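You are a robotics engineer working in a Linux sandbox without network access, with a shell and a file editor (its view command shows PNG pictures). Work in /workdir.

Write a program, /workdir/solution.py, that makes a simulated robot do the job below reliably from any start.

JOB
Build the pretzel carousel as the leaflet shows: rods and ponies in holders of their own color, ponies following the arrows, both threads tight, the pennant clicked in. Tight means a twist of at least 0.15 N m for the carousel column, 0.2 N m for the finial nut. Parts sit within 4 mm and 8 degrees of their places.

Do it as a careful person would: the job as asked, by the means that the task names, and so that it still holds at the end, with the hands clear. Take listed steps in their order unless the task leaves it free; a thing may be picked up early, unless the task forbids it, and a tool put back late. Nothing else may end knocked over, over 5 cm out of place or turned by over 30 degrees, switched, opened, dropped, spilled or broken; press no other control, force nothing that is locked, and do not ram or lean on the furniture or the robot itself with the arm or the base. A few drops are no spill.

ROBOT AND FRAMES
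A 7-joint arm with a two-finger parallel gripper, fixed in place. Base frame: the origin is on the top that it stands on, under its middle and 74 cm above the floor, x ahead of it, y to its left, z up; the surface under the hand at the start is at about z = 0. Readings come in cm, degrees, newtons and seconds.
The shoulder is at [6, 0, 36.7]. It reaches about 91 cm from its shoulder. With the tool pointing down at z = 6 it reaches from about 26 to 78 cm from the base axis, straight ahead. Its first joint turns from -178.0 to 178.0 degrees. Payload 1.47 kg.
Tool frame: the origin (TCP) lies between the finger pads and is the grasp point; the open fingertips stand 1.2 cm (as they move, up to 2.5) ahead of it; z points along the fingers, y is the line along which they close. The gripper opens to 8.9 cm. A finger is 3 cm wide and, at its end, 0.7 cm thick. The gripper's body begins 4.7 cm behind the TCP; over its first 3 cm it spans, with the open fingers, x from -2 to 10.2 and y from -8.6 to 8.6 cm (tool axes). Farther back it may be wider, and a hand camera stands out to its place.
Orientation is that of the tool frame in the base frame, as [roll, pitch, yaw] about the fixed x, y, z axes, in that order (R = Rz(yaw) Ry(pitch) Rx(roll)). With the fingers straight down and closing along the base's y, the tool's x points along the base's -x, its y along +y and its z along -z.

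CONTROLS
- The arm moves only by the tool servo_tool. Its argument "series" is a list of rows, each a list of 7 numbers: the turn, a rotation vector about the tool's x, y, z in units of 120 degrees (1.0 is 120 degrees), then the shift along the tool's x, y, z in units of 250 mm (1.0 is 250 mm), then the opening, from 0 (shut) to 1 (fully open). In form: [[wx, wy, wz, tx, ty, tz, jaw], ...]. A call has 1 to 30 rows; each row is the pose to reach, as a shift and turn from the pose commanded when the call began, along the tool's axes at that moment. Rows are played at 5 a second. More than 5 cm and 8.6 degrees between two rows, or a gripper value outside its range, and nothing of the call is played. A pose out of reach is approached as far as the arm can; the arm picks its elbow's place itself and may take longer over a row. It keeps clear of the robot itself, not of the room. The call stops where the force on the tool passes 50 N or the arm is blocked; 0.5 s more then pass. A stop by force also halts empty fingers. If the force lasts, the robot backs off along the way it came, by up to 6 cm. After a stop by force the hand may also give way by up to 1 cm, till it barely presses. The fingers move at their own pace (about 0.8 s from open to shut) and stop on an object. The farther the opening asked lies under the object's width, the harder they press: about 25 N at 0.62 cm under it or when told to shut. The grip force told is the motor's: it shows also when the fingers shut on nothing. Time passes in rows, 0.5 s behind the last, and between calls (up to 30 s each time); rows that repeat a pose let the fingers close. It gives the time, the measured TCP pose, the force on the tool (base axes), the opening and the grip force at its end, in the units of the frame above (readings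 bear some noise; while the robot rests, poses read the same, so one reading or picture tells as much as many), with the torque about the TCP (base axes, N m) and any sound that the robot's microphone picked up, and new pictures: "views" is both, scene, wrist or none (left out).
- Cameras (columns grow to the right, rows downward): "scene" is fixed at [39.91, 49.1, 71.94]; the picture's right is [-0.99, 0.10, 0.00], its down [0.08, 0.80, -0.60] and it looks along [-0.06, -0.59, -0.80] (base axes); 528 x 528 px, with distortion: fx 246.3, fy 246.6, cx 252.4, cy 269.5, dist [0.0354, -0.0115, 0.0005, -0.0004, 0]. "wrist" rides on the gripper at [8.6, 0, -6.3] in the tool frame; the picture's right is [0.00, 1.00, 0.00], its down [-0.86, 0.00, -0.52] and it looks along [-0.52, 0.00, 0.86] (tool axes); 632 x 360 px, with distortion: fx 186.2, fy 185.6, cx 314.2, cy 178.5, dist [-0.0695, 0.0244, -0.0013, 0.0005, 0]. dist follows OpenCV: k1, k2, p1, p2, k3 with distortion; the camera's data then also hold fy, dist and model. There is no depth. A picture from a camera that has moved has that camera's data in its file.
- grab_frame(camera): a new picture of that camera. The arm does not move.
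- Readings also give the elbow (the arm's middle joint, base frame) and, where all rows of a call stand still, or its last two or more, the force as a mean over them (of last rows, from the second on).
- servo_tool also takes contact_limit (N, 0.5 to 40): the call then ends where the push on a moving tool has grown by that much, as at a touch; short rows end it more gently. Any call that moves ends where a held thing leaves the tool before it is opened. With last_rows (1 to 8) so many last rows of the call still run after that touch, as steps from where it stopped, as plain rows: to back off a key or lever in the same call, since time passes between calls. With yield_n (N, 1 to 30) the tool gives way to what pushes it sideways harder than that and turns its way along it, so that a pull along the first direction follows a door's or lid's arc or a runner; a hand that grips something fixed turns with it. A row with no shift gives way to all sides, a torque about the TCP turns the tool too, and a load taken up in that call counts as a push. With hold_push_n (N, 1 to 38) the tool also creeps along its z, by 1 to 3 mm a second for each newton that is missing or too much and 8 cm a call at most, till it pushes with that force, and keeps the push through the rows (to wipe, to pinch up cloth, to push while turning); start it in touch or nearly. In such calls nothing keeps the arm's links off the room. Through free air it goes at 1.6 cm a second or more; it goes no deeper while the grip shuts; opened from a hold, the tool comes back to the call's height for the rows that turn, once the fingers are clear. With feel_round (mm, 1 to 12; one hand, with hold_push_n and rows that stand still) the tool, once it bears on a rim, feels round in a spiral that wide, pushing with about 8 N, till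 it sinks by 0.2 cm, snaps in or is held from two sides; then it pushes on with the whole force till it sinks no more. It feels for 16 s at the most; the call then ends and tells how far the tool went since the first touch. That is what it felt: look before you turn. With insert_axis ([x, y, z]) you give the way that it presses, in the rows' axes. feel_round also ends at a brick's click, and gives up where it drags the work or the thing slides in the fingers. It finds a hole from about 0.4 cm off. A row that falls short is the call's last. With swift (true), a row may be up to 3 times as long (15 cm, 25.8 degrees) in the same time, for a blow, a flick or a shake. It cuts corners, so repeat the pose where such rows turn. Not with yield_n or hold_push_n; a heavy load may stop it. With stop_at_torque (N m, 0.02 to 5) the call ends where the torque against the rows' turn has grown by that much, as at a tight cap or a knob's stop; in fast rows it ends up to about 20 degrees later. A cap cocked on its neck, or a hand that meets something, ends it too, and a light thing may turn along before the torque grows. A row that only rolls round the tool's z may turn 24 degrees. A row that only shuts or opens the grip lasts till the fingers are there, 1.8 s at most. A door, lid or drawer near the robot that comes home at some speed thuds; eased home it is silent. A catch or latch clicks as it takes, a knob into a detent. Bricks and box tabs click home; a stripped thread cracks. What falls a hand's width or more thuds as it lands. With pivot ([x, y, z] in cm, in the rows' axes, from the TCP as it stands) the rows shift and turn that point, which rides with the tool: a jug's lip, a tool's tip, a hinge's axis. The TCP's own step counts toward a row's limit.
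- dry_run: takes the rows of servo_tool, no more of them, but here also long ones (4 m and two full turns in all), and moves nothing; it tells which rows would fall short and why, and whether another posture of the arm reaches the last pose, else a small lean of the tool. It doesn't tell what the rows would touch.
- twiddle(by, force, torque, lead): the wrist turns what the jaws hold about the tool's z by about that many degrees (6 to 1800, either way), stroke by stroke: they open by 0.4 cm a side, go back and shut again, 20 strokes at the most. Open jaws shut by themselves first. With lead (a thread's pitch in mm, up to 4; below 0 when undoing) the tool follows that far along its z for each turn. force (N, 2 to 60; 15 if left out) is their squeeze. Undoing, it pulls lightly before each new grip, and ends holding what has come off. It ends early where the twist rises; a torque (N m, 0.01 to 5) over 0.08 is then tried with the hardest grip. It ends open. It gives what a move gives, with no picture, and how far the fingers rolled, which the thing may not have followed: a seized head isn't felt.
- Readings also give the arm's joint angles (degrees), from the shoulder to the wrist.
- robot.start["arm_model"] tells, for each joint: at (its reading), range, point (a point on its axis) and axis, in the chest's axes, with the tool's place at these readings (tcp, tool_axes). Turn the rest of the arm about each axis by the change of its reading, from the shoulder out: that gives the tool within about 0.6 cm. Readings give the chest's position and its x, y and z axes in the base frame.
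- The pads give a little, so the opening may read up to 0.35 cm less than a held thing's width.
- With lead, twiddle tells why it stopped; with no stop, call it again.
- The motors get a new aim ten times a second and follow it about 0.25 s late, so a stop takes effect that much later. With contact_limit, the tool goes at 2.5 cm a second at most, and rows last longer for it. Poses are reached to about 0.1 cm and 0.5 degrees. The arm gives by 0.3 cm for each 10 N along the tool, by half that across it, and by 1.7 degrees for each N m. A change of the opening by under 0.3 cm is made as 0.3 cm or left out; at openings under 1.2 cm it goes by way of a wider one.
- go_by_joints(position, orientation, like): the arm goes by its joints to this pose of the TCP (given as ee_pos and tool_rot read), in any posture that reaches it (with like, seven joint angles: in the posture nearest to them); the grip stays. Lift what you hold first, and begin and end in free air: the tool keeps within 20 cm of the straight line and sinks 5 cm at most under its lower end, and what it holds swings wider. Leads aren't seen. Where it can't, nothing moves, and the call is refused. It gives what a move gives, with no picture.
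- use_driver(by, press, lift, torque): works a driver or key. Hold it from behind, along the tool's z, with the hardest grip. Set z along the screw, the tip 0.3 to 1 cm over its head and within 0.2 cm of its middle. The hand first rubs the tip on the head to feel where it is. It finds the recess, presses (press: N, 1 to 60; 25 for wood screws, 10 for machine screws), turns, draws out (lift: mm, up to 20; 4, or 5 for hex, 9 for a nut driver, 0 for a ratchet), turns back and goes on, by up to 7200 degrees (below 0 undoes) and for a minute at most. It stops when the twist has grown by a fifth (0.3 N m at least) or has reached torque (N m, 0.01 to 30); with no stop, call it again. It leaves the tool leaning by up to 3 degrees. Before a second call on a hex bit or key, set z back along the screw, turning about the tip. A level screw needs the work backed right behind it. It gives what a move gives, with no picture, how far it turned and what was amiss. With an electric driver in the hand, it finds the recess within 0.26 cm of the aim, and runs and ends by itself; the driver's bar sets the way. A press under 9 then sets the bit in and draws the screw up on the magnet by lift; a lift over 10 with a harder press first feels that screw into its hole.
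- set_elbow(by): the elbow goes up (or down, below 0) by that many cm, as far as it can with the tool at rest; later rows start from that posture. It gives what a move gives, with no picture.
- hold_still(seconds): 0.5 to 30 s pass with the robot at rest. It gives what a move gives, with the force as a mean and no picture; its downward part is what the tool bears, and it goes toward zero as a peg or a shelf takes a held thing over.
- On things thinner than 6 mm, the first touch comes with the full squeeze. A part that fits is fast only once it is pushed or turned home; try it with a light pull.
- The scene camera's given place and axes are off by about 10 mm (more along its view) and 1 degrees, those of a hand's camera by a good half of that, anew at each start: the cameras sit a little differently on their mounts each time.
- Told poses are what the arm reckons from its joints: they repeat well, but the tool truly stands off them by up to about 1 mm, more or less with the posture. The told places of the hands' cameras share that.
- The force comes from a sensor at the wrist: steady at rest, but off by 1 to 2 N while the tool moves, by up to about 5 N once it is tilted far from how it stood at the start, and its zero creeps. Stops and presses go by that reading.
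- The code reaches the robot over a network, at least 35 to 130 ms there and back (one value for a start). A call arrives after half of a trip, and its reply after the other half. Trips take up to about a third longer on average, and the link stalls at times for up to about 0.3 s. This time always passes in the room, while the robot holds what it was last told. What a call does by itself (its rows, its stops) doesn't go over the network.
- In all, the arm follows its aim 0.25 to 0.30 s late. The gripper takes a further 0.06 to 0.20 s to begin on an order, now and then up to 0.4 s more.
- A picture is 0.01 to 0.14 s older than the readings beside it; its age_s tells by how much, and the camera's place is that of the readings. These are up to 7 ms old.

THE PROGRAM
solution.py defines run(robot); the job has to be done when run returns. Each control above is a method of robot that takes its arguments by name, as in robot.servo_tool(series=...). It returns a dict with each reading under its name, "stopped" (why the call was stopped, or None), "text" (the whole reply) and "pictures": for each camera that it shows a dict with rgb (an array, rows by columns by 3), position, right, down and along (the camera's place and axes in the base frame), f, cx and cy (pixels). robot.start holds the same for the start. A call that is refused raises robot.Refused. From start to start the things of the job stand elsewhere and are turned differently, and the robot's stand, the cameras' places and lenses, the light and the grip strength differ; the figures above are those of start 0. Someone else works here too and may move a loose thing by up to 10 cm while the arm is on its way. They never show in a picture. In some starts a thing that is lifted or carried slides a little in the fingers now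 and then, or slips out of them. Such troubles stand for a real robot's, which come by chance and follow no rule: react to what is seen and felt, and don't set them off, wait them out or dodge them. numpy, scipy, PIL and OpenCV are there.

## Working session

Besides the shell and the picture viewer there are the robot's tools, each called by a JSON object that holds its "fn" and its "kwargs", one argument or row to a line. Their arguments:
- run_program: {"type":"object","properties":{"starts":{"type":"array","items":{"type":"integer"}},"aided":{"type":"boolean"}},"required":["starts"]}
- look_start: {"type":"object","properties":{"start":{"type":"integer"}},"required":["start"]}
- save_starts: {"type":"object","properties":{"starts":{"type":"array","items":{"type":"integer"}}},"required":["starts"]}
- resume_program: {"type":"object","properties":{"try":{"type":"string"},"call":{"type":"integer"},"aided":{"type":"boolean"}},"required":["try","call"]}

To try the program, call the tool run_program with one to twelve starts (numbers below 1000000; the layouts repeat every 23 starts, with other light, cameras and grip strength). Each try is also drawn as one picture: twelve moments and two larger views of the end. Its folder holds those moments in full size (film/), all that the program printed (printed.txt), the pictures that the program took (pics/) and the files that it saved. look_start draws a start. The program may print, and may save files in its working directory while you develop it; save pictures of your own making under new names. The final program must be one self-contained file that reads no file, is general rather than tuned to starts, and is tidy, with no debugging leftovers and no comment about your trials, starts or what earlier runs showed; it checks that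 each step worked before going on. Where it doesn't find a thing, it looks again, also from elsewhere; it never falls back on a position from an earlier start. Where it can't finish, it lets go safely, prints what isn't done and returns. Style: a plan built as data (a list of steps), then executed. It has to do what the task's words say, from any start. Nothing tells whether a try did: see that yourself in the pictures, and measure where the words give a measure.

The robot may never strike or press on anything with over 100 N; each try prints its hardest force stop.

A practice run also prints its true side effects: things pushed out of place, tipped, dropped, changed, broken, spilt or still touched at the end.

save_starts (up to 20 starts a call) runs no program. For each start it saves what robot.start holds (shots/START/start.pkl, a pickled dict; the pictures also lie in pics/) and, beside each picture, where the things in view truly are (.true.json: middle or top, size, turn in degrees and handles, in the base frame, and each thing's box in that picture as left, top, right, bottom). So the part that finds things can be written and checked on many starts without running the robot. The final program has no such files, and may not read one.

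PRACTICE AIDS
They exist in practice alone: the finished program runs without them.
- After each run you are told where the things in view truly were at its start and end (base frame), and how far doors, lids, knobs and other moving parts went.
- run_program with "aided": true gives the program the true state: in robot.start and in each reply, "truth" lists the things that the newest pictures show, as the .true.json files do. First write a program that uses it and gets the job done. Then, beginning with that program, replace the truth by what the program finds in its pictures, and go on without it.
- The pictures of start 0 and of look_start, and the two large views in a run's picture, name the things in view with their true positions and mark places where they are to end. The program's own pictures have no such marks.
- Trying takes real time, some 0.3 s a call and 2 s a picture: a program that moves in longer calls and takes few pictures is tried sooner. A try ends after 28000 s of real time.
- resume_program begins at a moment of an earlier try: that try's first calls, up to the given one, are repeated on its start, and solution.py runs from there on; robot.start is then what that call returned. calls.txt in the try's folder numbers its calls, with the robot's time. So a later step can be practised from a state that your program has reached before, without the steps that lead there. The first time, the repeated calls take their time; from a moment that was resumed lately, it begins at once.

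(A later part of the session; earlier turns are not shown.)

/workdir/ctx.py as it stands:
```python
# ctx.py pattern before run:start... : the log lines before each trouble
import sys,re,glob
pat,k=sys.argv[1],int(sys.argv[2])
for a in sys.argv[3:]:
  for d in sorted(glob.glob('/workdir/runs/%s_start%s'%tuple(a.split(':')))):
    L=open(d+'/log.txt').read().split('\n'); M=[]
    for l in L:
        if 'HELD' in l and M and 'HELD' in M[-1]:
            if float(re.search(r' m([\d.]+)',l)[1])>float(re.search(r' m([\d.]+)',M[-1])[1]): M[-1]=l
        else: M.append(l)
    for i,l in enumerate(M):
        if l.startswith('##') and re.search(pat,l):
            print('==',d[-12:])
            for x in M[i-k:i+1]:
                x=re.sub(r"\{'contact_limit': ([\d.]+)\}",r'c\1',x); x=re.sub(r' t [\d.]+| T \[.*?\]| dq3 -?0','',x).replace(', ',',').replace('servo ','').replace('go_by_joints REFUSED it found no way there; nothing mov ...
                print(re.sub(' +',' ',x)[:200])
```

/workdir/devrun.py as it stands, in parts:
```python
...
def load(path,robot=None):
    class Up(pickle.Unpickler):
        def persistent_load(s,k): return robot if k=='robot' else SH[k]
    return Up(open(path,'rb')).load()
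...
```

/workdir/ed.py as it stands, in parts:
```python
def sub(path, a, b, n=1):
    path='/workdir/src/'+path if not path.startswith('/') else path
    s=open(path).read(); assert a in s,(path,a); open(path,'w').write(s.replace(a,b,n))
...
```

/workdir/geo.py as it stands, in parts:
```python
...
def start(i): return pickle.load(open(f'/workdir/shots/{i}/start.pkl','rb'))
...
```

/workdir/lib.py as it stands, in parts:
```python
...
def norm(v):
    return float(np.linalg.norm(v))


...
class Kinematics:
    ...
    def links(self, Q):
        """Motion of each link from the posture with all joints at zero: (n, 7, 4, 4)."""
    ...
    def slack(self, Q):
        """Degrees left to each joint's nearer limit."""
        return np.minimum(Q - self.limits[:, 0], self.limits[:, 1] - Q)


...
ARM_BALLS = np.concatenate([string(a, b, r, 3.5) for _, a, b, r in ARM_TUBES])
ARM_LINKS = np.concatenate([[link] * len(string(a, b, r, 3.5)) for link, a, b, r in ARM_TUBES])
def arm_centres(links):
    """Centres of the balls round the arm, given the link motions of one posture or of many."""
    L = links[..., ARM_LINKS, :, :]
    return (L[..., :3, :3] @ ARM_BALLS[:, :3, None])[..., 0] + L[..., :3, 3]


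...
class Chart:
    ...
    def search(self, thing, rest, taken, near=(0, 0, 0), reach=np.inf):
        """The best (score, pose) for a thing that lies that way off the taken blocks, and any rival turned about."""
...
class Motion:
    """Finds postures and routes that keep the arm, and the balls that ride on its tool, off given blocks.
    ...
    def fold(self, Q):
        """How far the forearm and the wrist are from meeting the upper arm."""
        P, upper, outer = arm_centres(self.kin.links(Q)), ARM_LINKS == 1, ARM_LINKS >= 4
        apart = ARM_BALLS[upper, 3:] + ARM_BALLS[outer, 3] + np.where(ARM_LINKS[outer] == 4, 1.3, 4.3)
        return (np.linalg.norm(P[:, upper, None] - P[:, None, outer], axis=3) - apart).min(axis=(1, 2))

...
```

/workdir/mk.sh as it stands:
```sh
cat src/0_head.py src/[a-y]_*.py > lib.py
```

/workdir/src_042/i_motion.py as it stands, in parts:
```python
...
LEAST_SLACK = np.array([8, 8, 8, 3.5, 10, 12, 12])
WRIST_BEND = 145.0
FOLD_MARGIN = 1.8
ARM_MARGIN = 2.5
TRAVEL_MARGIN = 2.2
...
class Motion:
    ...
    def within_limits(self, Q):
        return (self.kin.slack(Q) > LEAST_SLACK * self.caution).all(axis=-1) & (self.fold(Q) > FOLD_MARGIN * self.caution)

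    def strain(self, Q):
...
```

```bash
cd /workdir && cat > t_ref.py <<'E'
import sys,re,glob,pickle,ast
from lib import *
acc=[];ref=[];srv=[]
for d in sorted(glob.glob('runs/0[34][0-9]_start*')):
    if int(d[5:8])<33: continue
    try: L=open(d+'/log.txt').read().split('\n')
    except: continue
    last=None
    for l in L:
        m=re.search(r' q (\[.*?\])',l)
        if m:
            last=ast.literal_eval(m[1])
            (acc if 'go_by' in l else srv).append(last)
        if 'REFUSED' in l and "'like'" in l:
            q=ast.literal_eval(re.search(r"'like': (\[.*?\])",l)[1])
            if last: ref.append(q+last+[int(d[5:8])*1000+int(d.split('start')[1])])
acc=np.array(acc,float);ref=np.array(ref,float);srv=np.array(srv,float)
M=Motion(pickle.load(open('shots/0/start.pkl','rb')))
print(M.kin.limits, len(acc),len(ref))
fa=M.fold(acc);fr=M.fold(ref[:,:7])
near=np.abs(ref[:,:7]-ref[:,7:14]).max(1)
for r,f,n in zip(ref,fr,near):
    if n<25: print(np.round(r[:7]).astype(int),'fold %.1f'%f,'n %.0f'%n,int(r[14]))
print('accepted with high q4')
for q,f in sorted(zip(map(tuple,acc),fa),key=lambda a:-a[0][3])[:70]: print(np.array(q,int),'%.1f'%f)
pickle.dump((acc,ref,srv),open('ref.pkl','wb'))
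E
python3 t_ref.py
```

```text
[[-175.  175.]
 [-116.  118.]
 [-175.  175.]
 [  -3.  181.]
 [-175.  175.]
 [ -95.  145.]
 [-175.  175.]] 6798 347
[ 14 -15   0 177 109   9  50] fold 2.7 n 24 33019
[ 14 -15   0 177 109   9  50] fold 2.7 n 24 33019
[ 14 -15   0 177 109   9  50] fold 2.7 n 12 33019
[ 18 -14  -3 175 107  10  44] fold 3.2 n 6 33019
[ 18 -14  -3 175 107  10  44] fold 3.2 n 4 33019
[-64 -22   0 176  95  14  60] fold 3.1 n 22 33022
[-64 -22   0 176  95  14  60] fold 3.1 n 14 33022
[-64 -21   0 176  95  14  59] fold 3.2 n 13 33022
[-64 -21   0 176  95  14  59] fold 3.2 n 15 33022
[ 11 -12   0 176 112  10  44] fold 3.0 n 16 36019
[ 11 -14  -1 176 104  11  51] fold 3.1 n 8 36019
[-31 -18 -33 150  68 -14 118] fold 8.9 n 22 41230
[ 87  -4   0 178  56 -26 -10] fold 2.4 n 20 42245
[ 85  -9  -1 178  46 -22  -9] fold 2.5 n 10 42245
[ 84 -13   0 178  39 -19  -7] fold 2.6 n 17 42245
[ 84 -13   0 178  39 -19  -7] fold 2.6 n 14 42245
[ 83 -11   1 178  41 -21  -6] fold 2.5 n 16 42245
[ 83 -11   1 178  41 -21  -6] fold 2.5 n 7 42245
[ 81 -13   2 178  37 -19  -5] fold 2.5 n 3 42245
[ 10 -13   0 177 115  10  40] fold 2.7 n 22 42249
[ 10 -13   0 177 115  10  40] fold 2.7 n 22 42249
[ 10 -13   0 177 115  10  40] fold 2.7 n 12 42249
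[ 10 -13   0 177 115  10  40] fold 2.7 n 5 42249
[ 12 -12  -1 176 114  11  38] fold 3.0 n 2 42249
[-74 -14   0 175  76  17  56] fold 3.2 n 16 42251
[-74 -14   0 175  76  17  56] fold 3.2 n 11 42251
[-94 -16   0 176  83  36  32] fold 2.9 n 17 42251
[-86 -16  -2 175  79  32  37] fold 3.3 n 8 42251
[-86 -16  -2 175  79  32  37] fold 3.3 n 8 42251
[-74 -14   0 175  76  17  56] fold 3.2 n 16 42251
[-74 -14   0 175  76  17  56] fold 3.2 n 9 42251
[-75 -14  -2 175  77  20  51] fold 3.3 n 4 42251
[-76 -14  -3 175  77  22  49] fold 3.3 n 2 42251
[-94 -16   0 176  83  36  32] fold 2.9 n 18 42251
[-85 -15  -2 176  80  30  40] fold 3.1 n 9 42251
[-81 -15  -3 175  79  27  43] fold 3.2 n 5 42251
[-78 -15  -3 175  78  25  45] fold 3.3 n 2 42251
accepted with high q4
[-106    8   -4  178  -17  -35   -2] 2.2
[ 24  13  -2 178  25 -39   9] 2.5
[ 21 -11  -1 178 -30 -26  10] 2.3
[ 83 -13  -2 178  36 -18  -8] 2.5
[ 78 -18   2 178  25 -15  -1] 2.5
[ 80 -14   2 178  34 -18  -4] 2.5
[-102    8   -9  177  -18  -35    0] 2.4
[-72  13  -6 177   9 -39   6] 2.6
[-104   11   -7  177  -18  -38   -2] 2.5
[-111    6   -2  177  -20  -33   -2] 2.6
[-43 -11   0 177  19 -16  -9] 2.8
[ 36 -10   1 177  -4 -26   1] 2.6
[ -11  -35  -30  177  -13   49 -144] 1.9
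[ 81 -21   0 177  22 -11  -4] 2.8
[ 25   9   6 177 -26 -35  -7] 2.4
[  18  -32  -31  176  -11   46 -139] 2.2
[ -45  -33  -30  176 -105   23  -72] 1.9
[  17  -32  -30  176  -10   46 -139] 2.2
[-10 -46   2 176 -11  60 138] 2.9
[  -8  -50  -31  176  -13   60 -120] 2.2
[ -38  -26  -29  176 -128   30  -42] 2.0
[  24  -19  -27  176 -126   15  -48] 2.0
[-10 -46   2 176 -11  60 138] 2.9
[  -8  -51  -31  176  -13   60 -120] 2.2
[ -45  -31  -30  176 -108   22  -67] 1.9
[-52 -33   0 176  -7   6   8] 3.0
[ 81 -22  -4 176  19 -11  -7] 3.0
[   1  -30   -2  176   12   46 -150] 3.0
[  16  -33  -29  176  -10   46 -140] 2.2
[-19 -35   0 175  35  32  96] 3.3
[ 10 -15  -1 175  96  11  59] 3.3
[  23  -18  -27  175 -130   14  -46] 2.1
[-74 -10  -1 175  21 -24  -8] 3.3
[ 77 -38  -7 175 -15   4  -7] 3.1
[ 76 -38  -2 175  -9   4  -1] 3.2
[-90  -6  -3 175 -38 -20  14] 3.0
[-19 -36   0 175  35  33  98] 3.3
[ 13 -12  -2 175 112  12  35] 3.3
[-76 -15  -4 175  77  24  47] 3.2
[ -9 -48  -1 174 -17  61 -60] 3.5
[ 21 -13  -6 174 106  10  40] 3.4
[-60 -22  -2 174  84  18  38] 3.5
[  8 -17   0 174  78  13  74] 3.6
[ -22  -20  -29  174 -114   17  -58] 2.5
[ -7 -24 -18 174 -28  19  16] 3.0
[ -22  -19  -28  174 -116   16  -56] 2.5
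[ -8 -24 -17 174 -28  19  16] 3.0
[  20  -32    1  174    0   39 -139] 3.5
[-36 -11  -1 174  30 -15 -16] 3.6
[ -28  -22  -60  174  -64   11 -154] 1.9
[   9   11  -61  174  -23  -24 -154] 2.1
[-70 -34   0 174  34  29 104] 3.6
[-78 -16  -7 174  76  30  40] 3.4
[ -10  -21  -60  174  -66   11 -149] 1.9
[ 21 -13  -6 173 104  11  38] 3.7
[-60 -21  -4 173  81  18  50] 3.8
[-58 -21  -6 173  80  18  50] 3.7
[  8 -44  -2 173 -20  52 101] 3.7
[ 20 -42   0 173   0  49 100] 3.9
[-56 -36  -1 173  21  46  70] 3.9
[ -2 -43  -1 173   0  50  98] 3.9
[  2 -28   0 173  60  20  88] 3.9
[ -3 -49  -1 173 -12  67 142] 3.8
[  1 -28   2 173  61  20  88] 3.8
[ 24  -8  -3 173 -37 -16  18] 3.6
[ 45 -34   0 173 -34  39 -82] 3.7
[ -38  -43  -60  173  -63   33 -153] 2.2
[ 18 -11  -6 173 111  13  28] 3.7
[-77 -15  -5 173  75  29  42] 3.7
[-56 -13  -2 173  90   8  69] 3.8
```

```bash
cd /workdir && cat > t_ref2.py <<'E'
import pickle,numpy as np
from lib import *
acc,ref,srv=pickle.load(open('ref.pkl','rb'))
s=srv[(srv[:,3]>=174)&(srv[:,4]>30)]
print(np.unique(s.astype(int),axis=0)[:60])
M=Motion(pickle.load(open('shots/0/start.pkl','rb')))
# closest pairs in the refused
for q in [(-74,-14,0,175.3,76,17,56),(10,-13,0,177,115,10,40),(81,-13,2,178.1,37,-19,-5),(-45,-33,-30,176,-105,23,-72),(-106,8,-4,178,-17,-35,-2),(24,13,-2,178,25,-39,9)]:
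    P=arm_centres(M.kin.links(np.array([q],float)))[0]
    print(q)
    for a,b in itertools.product((0,1,2),(4,5)):
        A,B=ARM_LINKS==a,ARM_LINKS==b
        D=np.linalg.norm(P[A,None]-P[None,B],axis=2)-ARM_BALLS[A,3:]-ARM_BALLS[B,3]
        i,j=np.unravel_index(D.argmin(),D.shape); print('   ',a,b,'%.1f'%D.min(),ARM_BALLS[A][i,:3].round(0),ARM_BALLS[B][j,:3].round(0),end=';')
    print()
E
python3 t_ref2.py
```

```text
[[-78 -15  -7 174  76  30  40]
 [-76 -15  -4 175  77  24  47]
 [-68 -34  -3 175  32  28 107]
 [-60 -22  -2 174  83  18  38]
 [-47 -22 -33 174 105   4  49]
 [-47 -22 -32 174 106   4  49]
 [-18 -34  -2 175  34  32  96]
 [-17 -36  -2 174  32  33  98]
 [  5 -41   7 174  32  58   2]
 [  6 -41   6 174  31  58   3]
 [  6 -41   6 174  32  58   2]
 [  7 -41   5 174  31  58   3]
 [ 10 -15  -1 175  96  11  59]
 [ 10 -15  -1 175  96  12  59]
 [ 13 -12  -2 175 112  12  35]
 [ 21 -13  -6 174 106  10  40]
 [ 28 -10 -96 174  76 -22 153]
 [ 68  -7  23 176  63 -24 -11]]
(-74, -14, 0, 175.3, 76, 17, 56)
    0 4 7.2 [ 6. -2. 37.] [ 4.  1. 88.];    0 5 5.5 [ 6. -2. 37.] [  4.  -1. 100.];    1 4 4.5 [ 6. -2. 49.] [ 4.  0. 81.];    1 5 8.2 [ 6.  8. 37.] [  4.  -1. 100.];    2 4 4.4 [ 7.  0. 58.] [ 4.  0. 81.];    2 5 17.6 [ 6.  0. 55.] [  4.  -1. 100.];
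(10, -13, 0, 177, 115, 10, 40)
    0 4 6.4 [ 6. -2. 37.] [ 4.  1. 88.];    0 5 3.6 [ 6. -1. 34.] [-2. -0. 99.];    1 4 4.1 [ 6. -2. 49.] [ 4.  0. 81.];    1 5 7.2 [ 6.  8. 37.] [  4.  -1. 100.];    2 4 4.2 [ 7.  0. 58.] [ 4.  0. 81.];    2 5 17.1 [ 6.  0. 55.] [-2. -0. 99.];
(81, -13, 2, 178.1, 37, -19, -5)
    0 4 5.9 [ 6. -2. 37.] [ 4.  1. 88.];    0 5 4.4 [ 6. -1. 34.] [  4.  -1. 100.];    1 4 3.8 [ 6.  2. 49.] [ 4.  0. 81.];    1 5 7.4 [ 6.  8. 37.] [  4.  -1. 100.];    2 4 4.0 [ 7.  0. 58.] [ 4.  0. 81.];    2 5 17.3 [ 6.  0. 55.] [  4.  -1. 100.];
(-45, -33, -30, 176, -105, 23, -72)
    0 4 1.5 [ 6. -2. 37.] [ 4.  3. 97.];    0 5 5.9 [ 6. -2. 37.] [  1.  -1. 100.];    1 4 3.2 [ 6. -2. 49.] [ 4.  1. 86.];    1 5 9.4 [ 6.  8. 37.] [-4.  0. 99.];    2 4 4.3 [ 7.  0. 58.] [ 4.  0. 81.];    2 5 18.5 [ 6.  0. 55.] [  4.  -1. 100.];
(-106, 8, -4, 178, -17, -35, -2)
    0 4 3.2 [ 6. -0. 31.] [  4.   4. 100.];    0 5 3.7 [ 6. -0. 31.] [  4.  -1. 100.];    1 4 3.5 [ 6. -2. 49.] [ 4.  0. 83.];    1 5 8.9 [ 6.  8. 37.] [  4.  -1. 100.];    2 4 4.0 [ 7.  0. 58.] [ 4.  0. 81.];    2 5 16.6 [ 6.  0. 55.] [-4.  0. 99.];
(24, 13, -2, 178, 25, -39, 9)
    0 4 5.1 [ 6.  0. 28.] [  4.   4. 100.];    0 5 2.5 [ 6.  0. 28.] [  4.  -1. 100.];    1 4 3.8 [ 6. -2. 49.] [ 4.  0. 81.];    1 5 8.1 [ 6.  8. 37.] [  4.  -1. 100.];    2 4 4.0 [ 7.  0. 58.] [ 4.  0. 81.];    2 5 15.9 [ 6.  0. 55.] [-4.  0. 99.];
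```

```bash
cd /workdir && python3 - <<'E'
from ed import *
sub('src/i_motion.py','''WRIST_BEND = 145.0
''','''WRIST_BEND = 145.0
ROLLED_ELBOW_BEND = 174.0
''')
sub('src/i_motion.py','''        return (self.kin.slack(Q) > LEAST_SLACK * self.caution).all(axis=-1) & (self.fold(Q) > FOLD_MARGIN * self.caution)
''','''        """With the forearm rolled, its bulge lets the elbow bend less."""
        return ((self.kin.slack(Q) > LEAST_SLACK * self.caution).all(axis=-1) & (self.fold(Q) > FOLD_MARGIN * self.caution)
                & ((Q[..., 4] < 25) | (Q[..., 3] < ROLLED_ELBOW_BEND)))
''')
E
sh mk.sh; python3 ctx.py "as planned" 7 042:244 042:249 042:250 042:252 042:240 | cut -c1-220
```

```text
== 042_start244
379 n7 d7.20 dq3 -8 [18.05,-25.0,14.06] [-179.9,15.0,129.2] F [0.6,0.1,-0.3] w 5.28 q [-32,-20,-56,175,-60,9,-158]
380 go_by dq 1 [42.11,-10.36,22.51] [174.4,20.9,142.0] F [0.0,0.0,-0.3] w 5.28 q [9,-21,-30,162,-37,18,-131]
381 go_by dq 1 [37.51,30.16,32.69] [157.4,15.6,156.5] F [0.3,0.2,0.4] w 5.25 q [51,-22,-6,149,-16,27,-102]
382 go_by dq 7 [25.97,35.76,19.87] [179.9,14.8,-175.1] F [-0.3,0.2,0.0] w 5.2 q [58,-3,6,146,-24,31,-100]
383 pic p091
 fit yellow pony HELD n80 m0.62 [-0.06 0.04 -0.14] [ 0.1 -7.4 -0. ] | err [-0.06 -0.05] z0 15.3/14.8 tilt 9 dyaw -0.3
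 fit base n314 m0.85 [-0. -0.03 -0.03] [-0. -0. 0.2] | err [ 0.05 -0. ] z0 -0.0/0.0 tilt 0 dyaw 0.3
## seat the yellow pony: things don't stand as planned [840s]
== 042_start249
342 pic p082
 fit blue pony HELD n72 m0.75 [ 0.02 0.04 -0.02] [-1.7 2.2 -0. ] | err [ 0.07 -0.04] z0 3.6/3.5 tilt 2 dyaw 0.9
 fit base n154 m0.69 [ 0. 0.08 -0.02] [-0. 0. -0.1] | err [ 0.04 -0. ] z0 -0.0/0.0 tilt 0 dyaw -0.2
343 n2 d0.50 [31.64,43.46,8.59] [171.9,21.8,90.8] F [1.0,-0.1,-0.2] w 5.16 q [68,39,-2,103,-18,56,-14]
344 pic p083
 fit blue pony HELD n79 m0.76 [ 0. -0.01 -0.03] [ 5.6 -0.1 -0. ] | err [ 0.05 -0.05] z0 4.1/4.0 tilt 2 dyaw 0.8
 fit base n134 m0.57 [-0.02 -0.04 -0. ] [-0. 0. 0.1] | err [ 0.02 -0.05] z0 -0.0/0.0 tilt 0 dyaw -0.1
## seat the blue pony: things don't stand as planned [686s]
== 042_start250
364 pic p088
 fit blue pony HELD n69 m0.77 [0. 0. 0.14] [ 6.9 -0. -0. ] | err [-0.17 -0.15] z0 3.6/3.3 tilt 4 dyaw 0.7
 fit base n71 m0.66 [ 0.01 -0.01 0.07] [-0. -0. -0.] | err [-0.12 -0.1 ] z0 0.1/0.0 tilt 0 dyaw -0.4
365 n2 d0.50 [40.18,-42.39,8.38] [174.5,14.6,-53.7] F [0.5,-0.5,0.0] w 5.16 q [-48,45,-1,92,-4,58,6]
366 pic p089
 fit blue pony HELD n76 m0.71 [-0.1 0. 0.18] [ 0.9 -1.5 -0. ] | err [-0.07 -0.09] z0 4.1/3.9 tilt 4 dyaw 0.6
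 fit base n90 m0.76 [ 0.02 -0.06 0.04] [-0. -0. 0.2] | err [-0.1 -0.17] z0 0.0/0.0 tilt 0 dyaw -0.2
## seat the blue pony: things don't stand as planned [826s]
== 042_start252
315 go_by dq 1 [35.18,-13.4,11.53] [-179.8,-15.0,119.9] F [-0.4,-0.4,-0.2] w 0.82 q [-30,7,1,148,12,38,-159]
316 pic p078
 locate pony tray 6 conv 0.52 tilt 0 
317 go_by dq 4 [21.17,-28.72,21.42] [179.7,21.0,-126.4] F [-0.8,0.2,-0.3] w 0.82 q [-68,-8,-4,145,19,57,42]
318 pic p079
 fit purple pony HELD n30 m0.67 [-0. -0.02 0.2 ] [-2. 0. -0.] | err [-0.37 -0.39] z0 16.7/15.5 tilt 6 dyaw -0.9
 fit pony tray n154 m0.57 [ 0.36 0.16 -0.02] [0. 0. 0.] 
## seat the purple pony: things don't stand as planned [660s]
== 042_start240
356 n3 d1.60 [76.56,25.12,8.31] [179.7,-15.1,14.1] F [-0.3,-0.7,0.2] w 0.79 q [20,66,0,60,-3,39,8]
357 n2 d0.00 [76.56,25.11,8.29] [179.7,-15.1,14.1] F [-0.2,-0.6,0.1] w 0.79 q [20,66,0,60,-3,39,8]
358 n13 d13.20 dq3 1 [76.37,25.09,21.54] [179.9,-14.8,14.0] F [-0.4,-0.6,0.3] w 0.79 q [20,53,1,60,-3,52,7]
359 go_by dq 1 [69.41,17.12,21.54] [180.0,-15.1,14.1] F [-0.1,-0.6,0.3] w 0.79 q [14,33,1,96,-2,37,2]
360 pic p085
 fit yellow pony HELD n31 m0.87 [-0. 0.01 -0.13] [ 0.1 -0. 0. ] | err [0.31 0.01] z0 16.4/15.8 tilt 0 dyaw 0.1
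 fit pony tray n200 m0.73 [-0.03 -0.03 0.01] [0. 0. 0.2] 
## seat the yellow pony: things don't stand as planned [683s]
== 042_start240
 ['stopped in row 9: TOUCH']
379 c4.0 n25 d2.35 [70.08,17.28,7.56] [-179.1,2.8,13.6] F [0.3,-0.8,1.4] w 0.79 q [14,60,2,67,-1,56,2]
 ['stopped in row 5: TOUCH']
380 n2 d0.50 [70.02,17.28,8.05] [-179.1,2.8,13.6] F [0.0,-0.5,0.5] w 0.79 q [14,59,2,68,-1,56,2]
381 pic p091
 fit yellow pony HELD n30 m0.83 [ 0. -0.03 0.03] [-0. -0. 0.] | err [0.5 0.02] z0 2.4/1.8 tilt 18 dyaw -0.4
 fit pony tray n160 m0.54 [0.02 0.03 0.08] [-0. -0. -0.1] 
## seat the yellow pony: things don't stand as planned [709s]Traceback (most recent call last):
  File "<stdin>", line 2, in <module>
  File "/workdir/ed.py", line 3, in sub
    s=open(path).read(); assert a in s,(path,a); open(path,'w').write(s.replace(a,b,n))
      ~~~~^^^^^^
FileNotFoundError: [Errno 2] No such file or directory: '/workdir/src/src/i_motion.py'
```

```bash
cd /workdir && python3 ctx.py "in the way" 7 042:243 042:244 042:240 | cut -c1-220; python3 ctx.py "column doesn" 14 042:243 | cut -c1-220
```

```text
== 042_start243
 locate base 3 conv 0.91 tilt 0 | at [40.3,28.1,2.1] err [-0.1 -0.01 0.01] tilt 0
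## done: make room round the base [253s]
86 go_by dq 3 [40.22,28.09,29.46] [-179.8,0.1,175.7] F [-0.1,0.3,-0.9] w 1.6 q [36,-3,3,126,0,57,-136]
87 pic p026
 fit base n315 m0.99 [ 0.09 0.02 -0.09] [ 0. 0. -0.1] | err [-0.01 0.01] z0 -0.1/0.0 tilt 0 dyaw -0.4
88 c7.0 n5 d9.10 [40.23,28.11,25.64] [-179.8,0.1,175.6] F [-0.2,0.4,-0.2] w 0.0 q [36,0,3,129,0,51,-136]
 ['stopped in row 2: the held thing left the tool']
## screw on the column: something is in the way [260s]
== 042_start244
569 n13 d13.20 dq3 -1 [22.06,-16.81,20.34] [-179.9,15.2,-52.7] F [0.0,0.0,0.5] w 5.28 q [-44,-24,-3,160,0,58,5]
570 go_by dq 3 [22.74,-31.61,20.21] [-179.9,14.9,-52.0] F [0.0,0.4,0.5] w 5.28 q [-58,1,-3,136,-2,58,-7]
571 pic p134
 fit blue pony HELD n76 m0.67 [ 0.05 0.03 -0.03] [ 1.2 -0.1 0. ] | err [-0.08 -0.02] z0 15.7/15.6 tilt 1 dyaw -0.0
 fit pony tray n208 m0.63 [ 0.15 -0.17 0.04] [ 0. 0. -0.3] 
572 c7.0 n5 d11.24 dq3 -1 [22.83,-31.66,12.04] [-179.1,15.2,-51.8] F [0.0,0.2,0.9] w 4.8 q [-58,13,-4,138,-1,44,-8]
 ['heard: thud','stopped in row 3: the held thing left the tool']
## seat the blue pony: something is in the way [1151s]
== 042_start240
527 pic p128
 fit finial nut n56 m0.91 [-0. 0.02 0.02] [ 0. -0. 0.] 
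528 c7.0 n7 d16.70 dq3 34 [26.15,5.34,5.18] [-179.9,-0.2,59.8] F [-0.3,-0.5,0.8] w 3.82 q [25,18,-28,160,-114,-9,53]
529 pic p129
 fit finial nut n45 m0.96 [ 0.03 0. -0.02] [ 0. 0. -0.] 
530 c7.0 n2 d2.48 dq3 3 [26.0,5.25,5.07] [-179.9,-0.2,59.9] F [0.0,-1.4,2.9] w 3.85 q [21,18,-25,161,-113,-8,51]
 ['stopped in row 1: TOUCH']
## screw on the finial nut: something is in the way [939s]
== 042_start243
67 c3.0 n13 d2.80 [40.24,28.23,17.68] [180.0,0.1,-64.4] F [-0.3,0.2,0.1] w 1.56 q [35,9,5,134,-1,38,105]
 ['stopped in row 7: TOUCH']
68 c4.0 n19 d1.79 [40.25,28.24,17.68] [179.9,0.1,-64.4] F [-0.3,0.1,0.2] w 1.56 q [35,9,5,133,-1,38,105]
 ['stopped in row 4: TOUCH']
69 pic p021
 fit base n328 m0.94 [ 0.01 -0.03 -0.11] [-0. -0. -0.1] | err [-0.09 0.03] z0 -0.1/0.0 tilt 0 dyaw -0.4
70 pic p022
 fit base n328 m0.95 [ 0. 0. -0.12] [-0. 0. -0.] | err [-0.09 0.03] z0 -0.1/0.0 tilt 0 dyaw -0.4
71 {'hold_push_n': 5,'feel_round': 4,'insert_axis': [0.0,-0.0,1.0]} n3 d0.00 [40.14,28.25,17.62] [-179.7,-0.4,-64.3] F [1.1,-0.4,5.5] w 1.6 q [35,9,5,134,-2,37,106]
 ['the tool went since the first touch: [-0.12,0.0,-0.07]']
72 {'hold_push_n': 5,'feel_round': 4,'insert_axis': [-0.01,0.01,1.0]} n3 d0.00 [40.09,28.27,17.52] [-179.6,-0.4,-64.5] F [1.0,0.0,4.5] w 1.6 q [35,9,5,134,-2,37,106]
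 ['the tool went since the first touch: [-0.06,0.01,-0.07]']
73 {'hold_push_n': 5,'feel_round': 4,'insert_axis': [-0.01,0.01,1.0]} n3 d0.00 [40.03,28.25,17.47] [-179.6,-0.2,-64.3] F [1.1,0.1,4.6] w 1.6 q [34,9,6,134,-2,37,106]
 ['the tool went since the first touch: [-0.05,-0.02,-0.07]']
## screw on the column: the column doesn't go in [226s]
```

```bash
cd /workdir && python3 - <<'E'
from ed import *
sub('i_motion.py','''WRIST_BEND = 145.0
''','''WRIST_BEND = 145.0
ROLLED_ELBOW_BEND = 174.0
''')
sub('i_motion.py','''        return (self.kin.slack(Q) > LEAST_SLACK * self.caution).all(axis=-1) & (self.fold(Q) > FOLD_MARGIN * self.caution)
''','''        """With the forearm rolled, its bulge lets the elbow bend less."""
        return ((self.kin.slack(Q) > LEAST_SLACK * self.caution).all(axis=-1) & (self.fold(Q) > FOLD_MARGIN * self.caution)
                & ((Q[..., 4] < 25) | (Q[..., 3] < ROLLED_ELBOW_BEND)))
''')
E
sh mk.sh; python3 lg.py 042:243 45 125 | cut -c1-200
```

```text
45 c7.0 n7 d16.75 [48.15,-14.65,9.49] [-179.8,77.8,-117.2] F [0.8,0.0,-1.1] w 2.17
46 pic p016
47 c7.0 n2 d2.50 [48.1,-14.64,6.99] [-179.9,77.8,-117.3] F [0.8,-0.2,-1.0] w 2.17
48 c3.0 n9 d2.00 [48.13,-14.64,6.49] [-179.9,77.9,-117.3] F [0.6,-0.1,0.1] w 2.17
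 ['stopped in row 4: TOUCH']
49 n1 d0.00 [48.12,-14.64,6.49] [-179.9,77.8,-117.3] F [0.6,0.0,-0.4] w 3.36
50 n2 d0.52 [48.15,-14.73,7.04] [-179.7,77.9,-117.2] F [1.0,-0.2,-0.2] w 3.36
51 n18 d19.25 dq3 -1 [48.07,-14.76,26.27] [-179.9,77.9,-117.3] F [0.8,0.0,-0.5] w 3.36
52 n1 d0.00 [48.08,-14.76,26.26] [-179.8,77.9,-117.2] F [0.9,-0.2,-0.5] w 2.75
53 go_by dq 4 [49.01,-12.94,29.24] [179.9,-0.1,-102.6] F [-0.1,0.3,-0.1] w 2.79
54 pic p017
 fit column n150 m0.57 [-0.31 0.29 0.01] [0. 0. 0.] | err [-0.01 0.79] z0 0.0/0.0 tilt 0
55 c7.0 n5 d11.91 [48.68,-12.69,17.29] [179.9,-0.1,-102.7] F [0.2,0.1,-0.2] w 2.75
56 pic p018
 fit column n150 m0.45 [0.23 0.04 0.01] [-0. -0. 0.] | err [0.22 0.83] z0 0.0/0.0 tilt 0
57 c7.0 n2 d2.51 dq3 -3 [48.91,-12.62,14.79] [179.9,-0.1,-102.7] F [-0.2,0.2,-0.3] w 2.75
58 c4.0 n4 d1.00 [48.92,-12.63,13.79] [179.9,-0.1,-102.7] F [0.1,0.1,-0.2] w 2.75
59 n1 d0.00 [48.92,-12.63,13.79] [179.9,-0.1,-102.7] F [0.0,0.3,-0.3] w 1.56
60 n2 d1.00 [48.88,-12.62,14.82] [179.9,-0.1,-102.7] F [0.0,0.4,-1.0] w 1.56
61 n14 d14.40 dq3 -1 [49.02,-12.93,29.26] [179.9,-0.1,-102.7] F [-0.1,0.3,-1.1] w 1.56
62 go_by dq 5 [40.32,28.04,29.48] [180.0,0.2,-64.4] F [0.1,0.2,-1.0] w 1.56
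63 pic p019
 fit base n316 m0.98 [-0.02 0.07 -0.04] [-0. -0. 0.] | err [-0.12 0.09] z0 -0.0/0.0 tilt 0 dyaw -0.3
64 c7.0 n5 d9.12 dq3 1 [40.2,28.27,20.42] [180.0,0.1,-64.4] F [-0.1,0.5,-0.7] w 1.56
65 pic p020
 fit base n327 m0.98 [ 0.02 -0.03 -0.09] [-0. -0. -0.] | err [-0.1 0.06] z0 -0.1/0.0 tilt 0 dyaw -0.3
66 c7.0 n2 d1.70 [40.21,28.22,18.72] [180.0,0.1,-64.4] F [0.0,0.3,-1.0] w 1.56
67 c3.0 n13 d2.80 [40.24,28.23,17.68] [180.0,0.1,-64.4] F [-0.3,0.2,0.1] w 1.56
 ['stopped in row 7: TOUCH']
68 c4.0 n19 d1.79 [40.25,28.24,17.68] [179.9,0.1,-64.4] F [-0.3,0.1,0.2] w 1.56
 ['stopped in row 4: TOUCH']
69 pic p021
 fit base n328 m0.94 [ 0.01 -0.03 -0.11] [-0. -0. -0.1] | err [-0.09 0.03] z0 -0.1/0.0 tilt 0 dyaw -0.4
70 pic p022
 fit base n328 m0.95 [ 0. 0. -0.12] [-0. 0. -0.] | err [-0.09 0.03] z0 -0.1/0.0 tilt 0 dyaw -0.4
71 {'hold_push_n': 5,'feel_round': 4,'insert_axis': [0.0,-0.0,1.0]} n3 d0.00 [40.14,28.25,17.62] [-179.7,-0.4,-64.3] F [1.1,-0.4,5.5] w 1.6
 ['the tool went since the first touch: [-0.12,0.0,-0.07]']
72 {'hold_push_n': 5,'feel_round': 4,'insert_axis': [-0.01,0.01,1.0]} n3 d0.00 [40.09,28.27,17.52] [-179.6,-0.4,-64.5] F [1.0,0.0,4.5] w 1.6
 ['the tool went since the first touch: [-0.06,0.01,-0.07]']
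73 {'hold_push_n': 5,'feel_round': 4,'insert_axis': [-0.01,0.01,1.0]} n3 d0.00 [40.03,28.25,17.47] [-179.6,-0.2,-64.3] F [1.1,0.1,4.6] w 1.6
 ['the tool went since the first touch: [-0.05,-0.02,-0.07]']
## screw on the column: the column doesn't go in [226s]
74 n2 d1.01 [39.78,28.26,18.25] [179.9,0.0,-64.3] F [-0.1,0.3,-0.9] w 1.6
75 set_e {'by': 6} [39.81,28.28,18.28] [-180.0,0.0,-64.3] F [-0.2,0.3,-0.8] w 1.6
 ['out of reach,approached as far as the arm can: row 1']
76 n2 d0.60 [40.23,28.21,18.76] [-180.0,0.0,-64.3] F [-0.3,0.3,-1.1] w 1.6
77 n11 d10.82 [40.18,28.14,29.57] [-180.0,0.1,-64.3] F [-0.2,0.6,-1.1] w 1.6
78 go_by dq 4 [57.51,23.64,36.87] [-167.2,2.1,-88.5] F [0.1,0.2,-1.3] w 1.6
79 go_by dq 2 [63.4,27.73,17.71] [179.9,0.2,-79.9] F [-0.1,0.2,-0.7] w 1.6
80 pic p023
81 go_by dq 4 [53.1,-7.14,34.59] [178.5,2.3,-4.7] F [0.0,0.5,-0.9] w 1.6
82 go_by dq 1 [52.17,8.31,17.63] [179.9,0.0,19.8] F [0.0,0.4,-0.8] w 1.6
83 pic p024
84 go_by dq 1 [28.25,8.3,17.67] [-179.8,0.1,159.8] F [0.0,0.3,-0.7] w 1.6
85 pic p025
 locate base 3 conv 0.91 tilt 0 | at [40.3,28.1,2.1] err [-0.1 -0.01 0.01] tilt 0
## done: make room round the base [253s]
86 go_by dq 3 [40.22,28.09,29.46] [-179.8,0.1,175.7] F [-0.1,0.3,-0.9] w 1.6
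87 pic p026
 fit base n315 m0.99 [ 0.09 0.02 -0.09] [ 0. 0. -0.1] | err [-0.01 0.01] z0 -0.1/0.0 tilt 0 dyaw -0.4
88 c7.0 n5 d9.10 [40.23,28.11,25.64] [-179.8,0.1,175.6] F [-0.2,0.4,-0.2] w 0.0
 ['stopped in row 2: the held thing left the tool']
## screw on the column: something is in the way [260s]
89 n1 d0.00 [40.22,28.1,25.61] [-179.8,0.1,175.6] F [-0.2,0.3,-0.1] w 2.79
90 n5 d3.85 [40.24,28.08,29.49] [-179.8,0.1,175.6] F [-0.2,0.2,-0.2] w 2.79
91 go_by dq 5 [41.21,22.37,28.94] [179.9,0.0,-80.0] F [-0.2,0.3,-0.2] w 2.79
92 pic p027
93 go_by dq 1 [44.7,31.79,28.98] [179.9,0.3,40.0] F [0.0,0.3,-0.1] w 2.79
94 pic p028
95 go_by dq 0 [34.7,30.05,28.9] [179.8,0.0,160.0] F [0.0,0.4,0.0] w 2.79
96 pic p029
 locate column 3 conv 0.83 tilt 107 | at [29.6,33.3,2.7] err [-0.01 0.01 0.15] tilt 106
97 n1 d0.00 [34.7,30.06,28.9] [179.8,0.0,159.9] F [0.0,0.5,-0.1] w 2.79
98 go_by dq 5 [27.69,33.26,19.46] [-179.8,-1.0,-177.6] F [-0.4,0.4,-0.2] w 2.79
99 pic p030
 fit column n143 m0.92 [ 0.01 0. -0.07] [-0. -0. 0.2] | err [-0.19 -0.02] z0 5.2/-1.5 tilt 106
100 c7.0 n5 d11.50 dq3 -3 [27.77,33.22,8.01] [-179.8,-1.0,-177.7] F [-0.2,0.4,-0.1] w 2.79
101 pic p031
 fit column n138 m0.86 [ 0.01 -0. -0.18] [-0. 0. -0.1] | err [-0.19 -0.01] z0 5.1/-1.5 tilt 106
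102 c7.0 n2 d0.50 [27.78,33.22,7.44] [-179.8,-1.0,-177.7] F [-0.1,0.3,-0.3] w 2.79
103 c4.0 n9 d3.00 [27.75,33.2,4.45] [-179.8,-1.0,-177.7] F [-0.1,0.4,-0.1] w 2.79
104 n1 d0.00 [27.8,33.22,4.48] [-179.8,-1.3,-177.7] F [-0.1,0.5,0.1] w 1.6
105 n4 d3.00 dq3 1 [27.76,33.18,7.45] [-179.7,-1.3,-177.7] F [0.0,0.4,-0.8] w 1.6
106 n12 d12.00 dq3 2 [27.74,33.23,19.46] [-179.8,-1.3,-177.7] F [-0.2,0.4,-0.8] w 1.6
107 go_by dq 0 [51.04,-4.89,7.53] [179.9,-15.0,90.2] F [-0.1,0.3,-1.0] w 1.6
108 c3.0 n20 d7.58 dq3 3 [50.99,-4.85,2.88] [179.9,-15.0,90.2] F [-0.1,0.2,-0.9] w 1.6
 ['stopped in row 14: TOUCH']
109 n1 d0.00 [51.02,-4.97,2.97] [179.9,-15.0,90.2] F [0.1,0.2,-0.5] w 2.79
110 n7 d6.65 dq3 -3 [51.04,-4.93,9.61] [179.9,-15.0,90.2] F [0.1,0.3,-0.5] w 2.79
111 go_by dq 5 [48.1,-12.41,18.68] [-180.0,0.2,-119.9] F [-0.2,0.4,-0.2] w 2.79
112 pic p032
113 go_by dq 0 [56.5,-9.34,18.72] [180.0,-0.3,-19.8] F [-0.2,0.3,-0.1] w 2.79
114 pic p033
115 go_by dq 5 [49.99,-1.61,18.68] [179.9,0.0,99.9] F [-0.1,0.4,-0.3] w 2.79
116 pic p034
 locate column 3 conv 0.91 tilt 93 | at [50.9,-6.2,1.1] err [-0.07 -0.01 -0.08] tilt 93
117 n1 d0.00 [50.02,-1.6,18.69] [179.9,0.0,99.8] F [-0.1,0.5,-0.2] w 3.4
118 go_by dq 1 [50.83,-8.65,18.12] [180.0,0.0,90.1] F [-0.1,0.4,-0.3] w 3.4
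119 pic p035
 fit column n153 m0.86 [-0.01 -0.03 -0.03] [-0. -0. -0.1] | err [-0.07 0.17] z0 1.4/-1.2 tilt 93
120 c7.0 n5 d11.90 [50.82,-8.76,6.25] [180.0,0.0,90.1] F [-0.1,0.5,0.1] w 3.4
121 pic p036
 fit column n147 m0.88 [0.06 0. 0.06] [ 0. -0. 0.] | err [-0.01 0.17] z0 1.5/-1.2 tilt 93
122 c7.0 n2 d2.50 [50.87,-8.77,3.78] [180.0,0.0,90.1] F [-0.3,0.4,-0.1] w 3.4
123 c4.0 n4 d1.00 [50.9,-8.77,2.74] [180.0,0.1,90.1] F [-0.3,0.5,-0.2] w 3.4
124 n1 d0.00 [50.9,-8.77,2.72] [180.0,0.0,89.9] F [0.1,0.3,-0.2] w 2.17
125 n2 d1.00 [50.89,-8.78,3.81] [180.0,0.0,89.9] F [-0.1,0.5,-1.1] w 2.17
```

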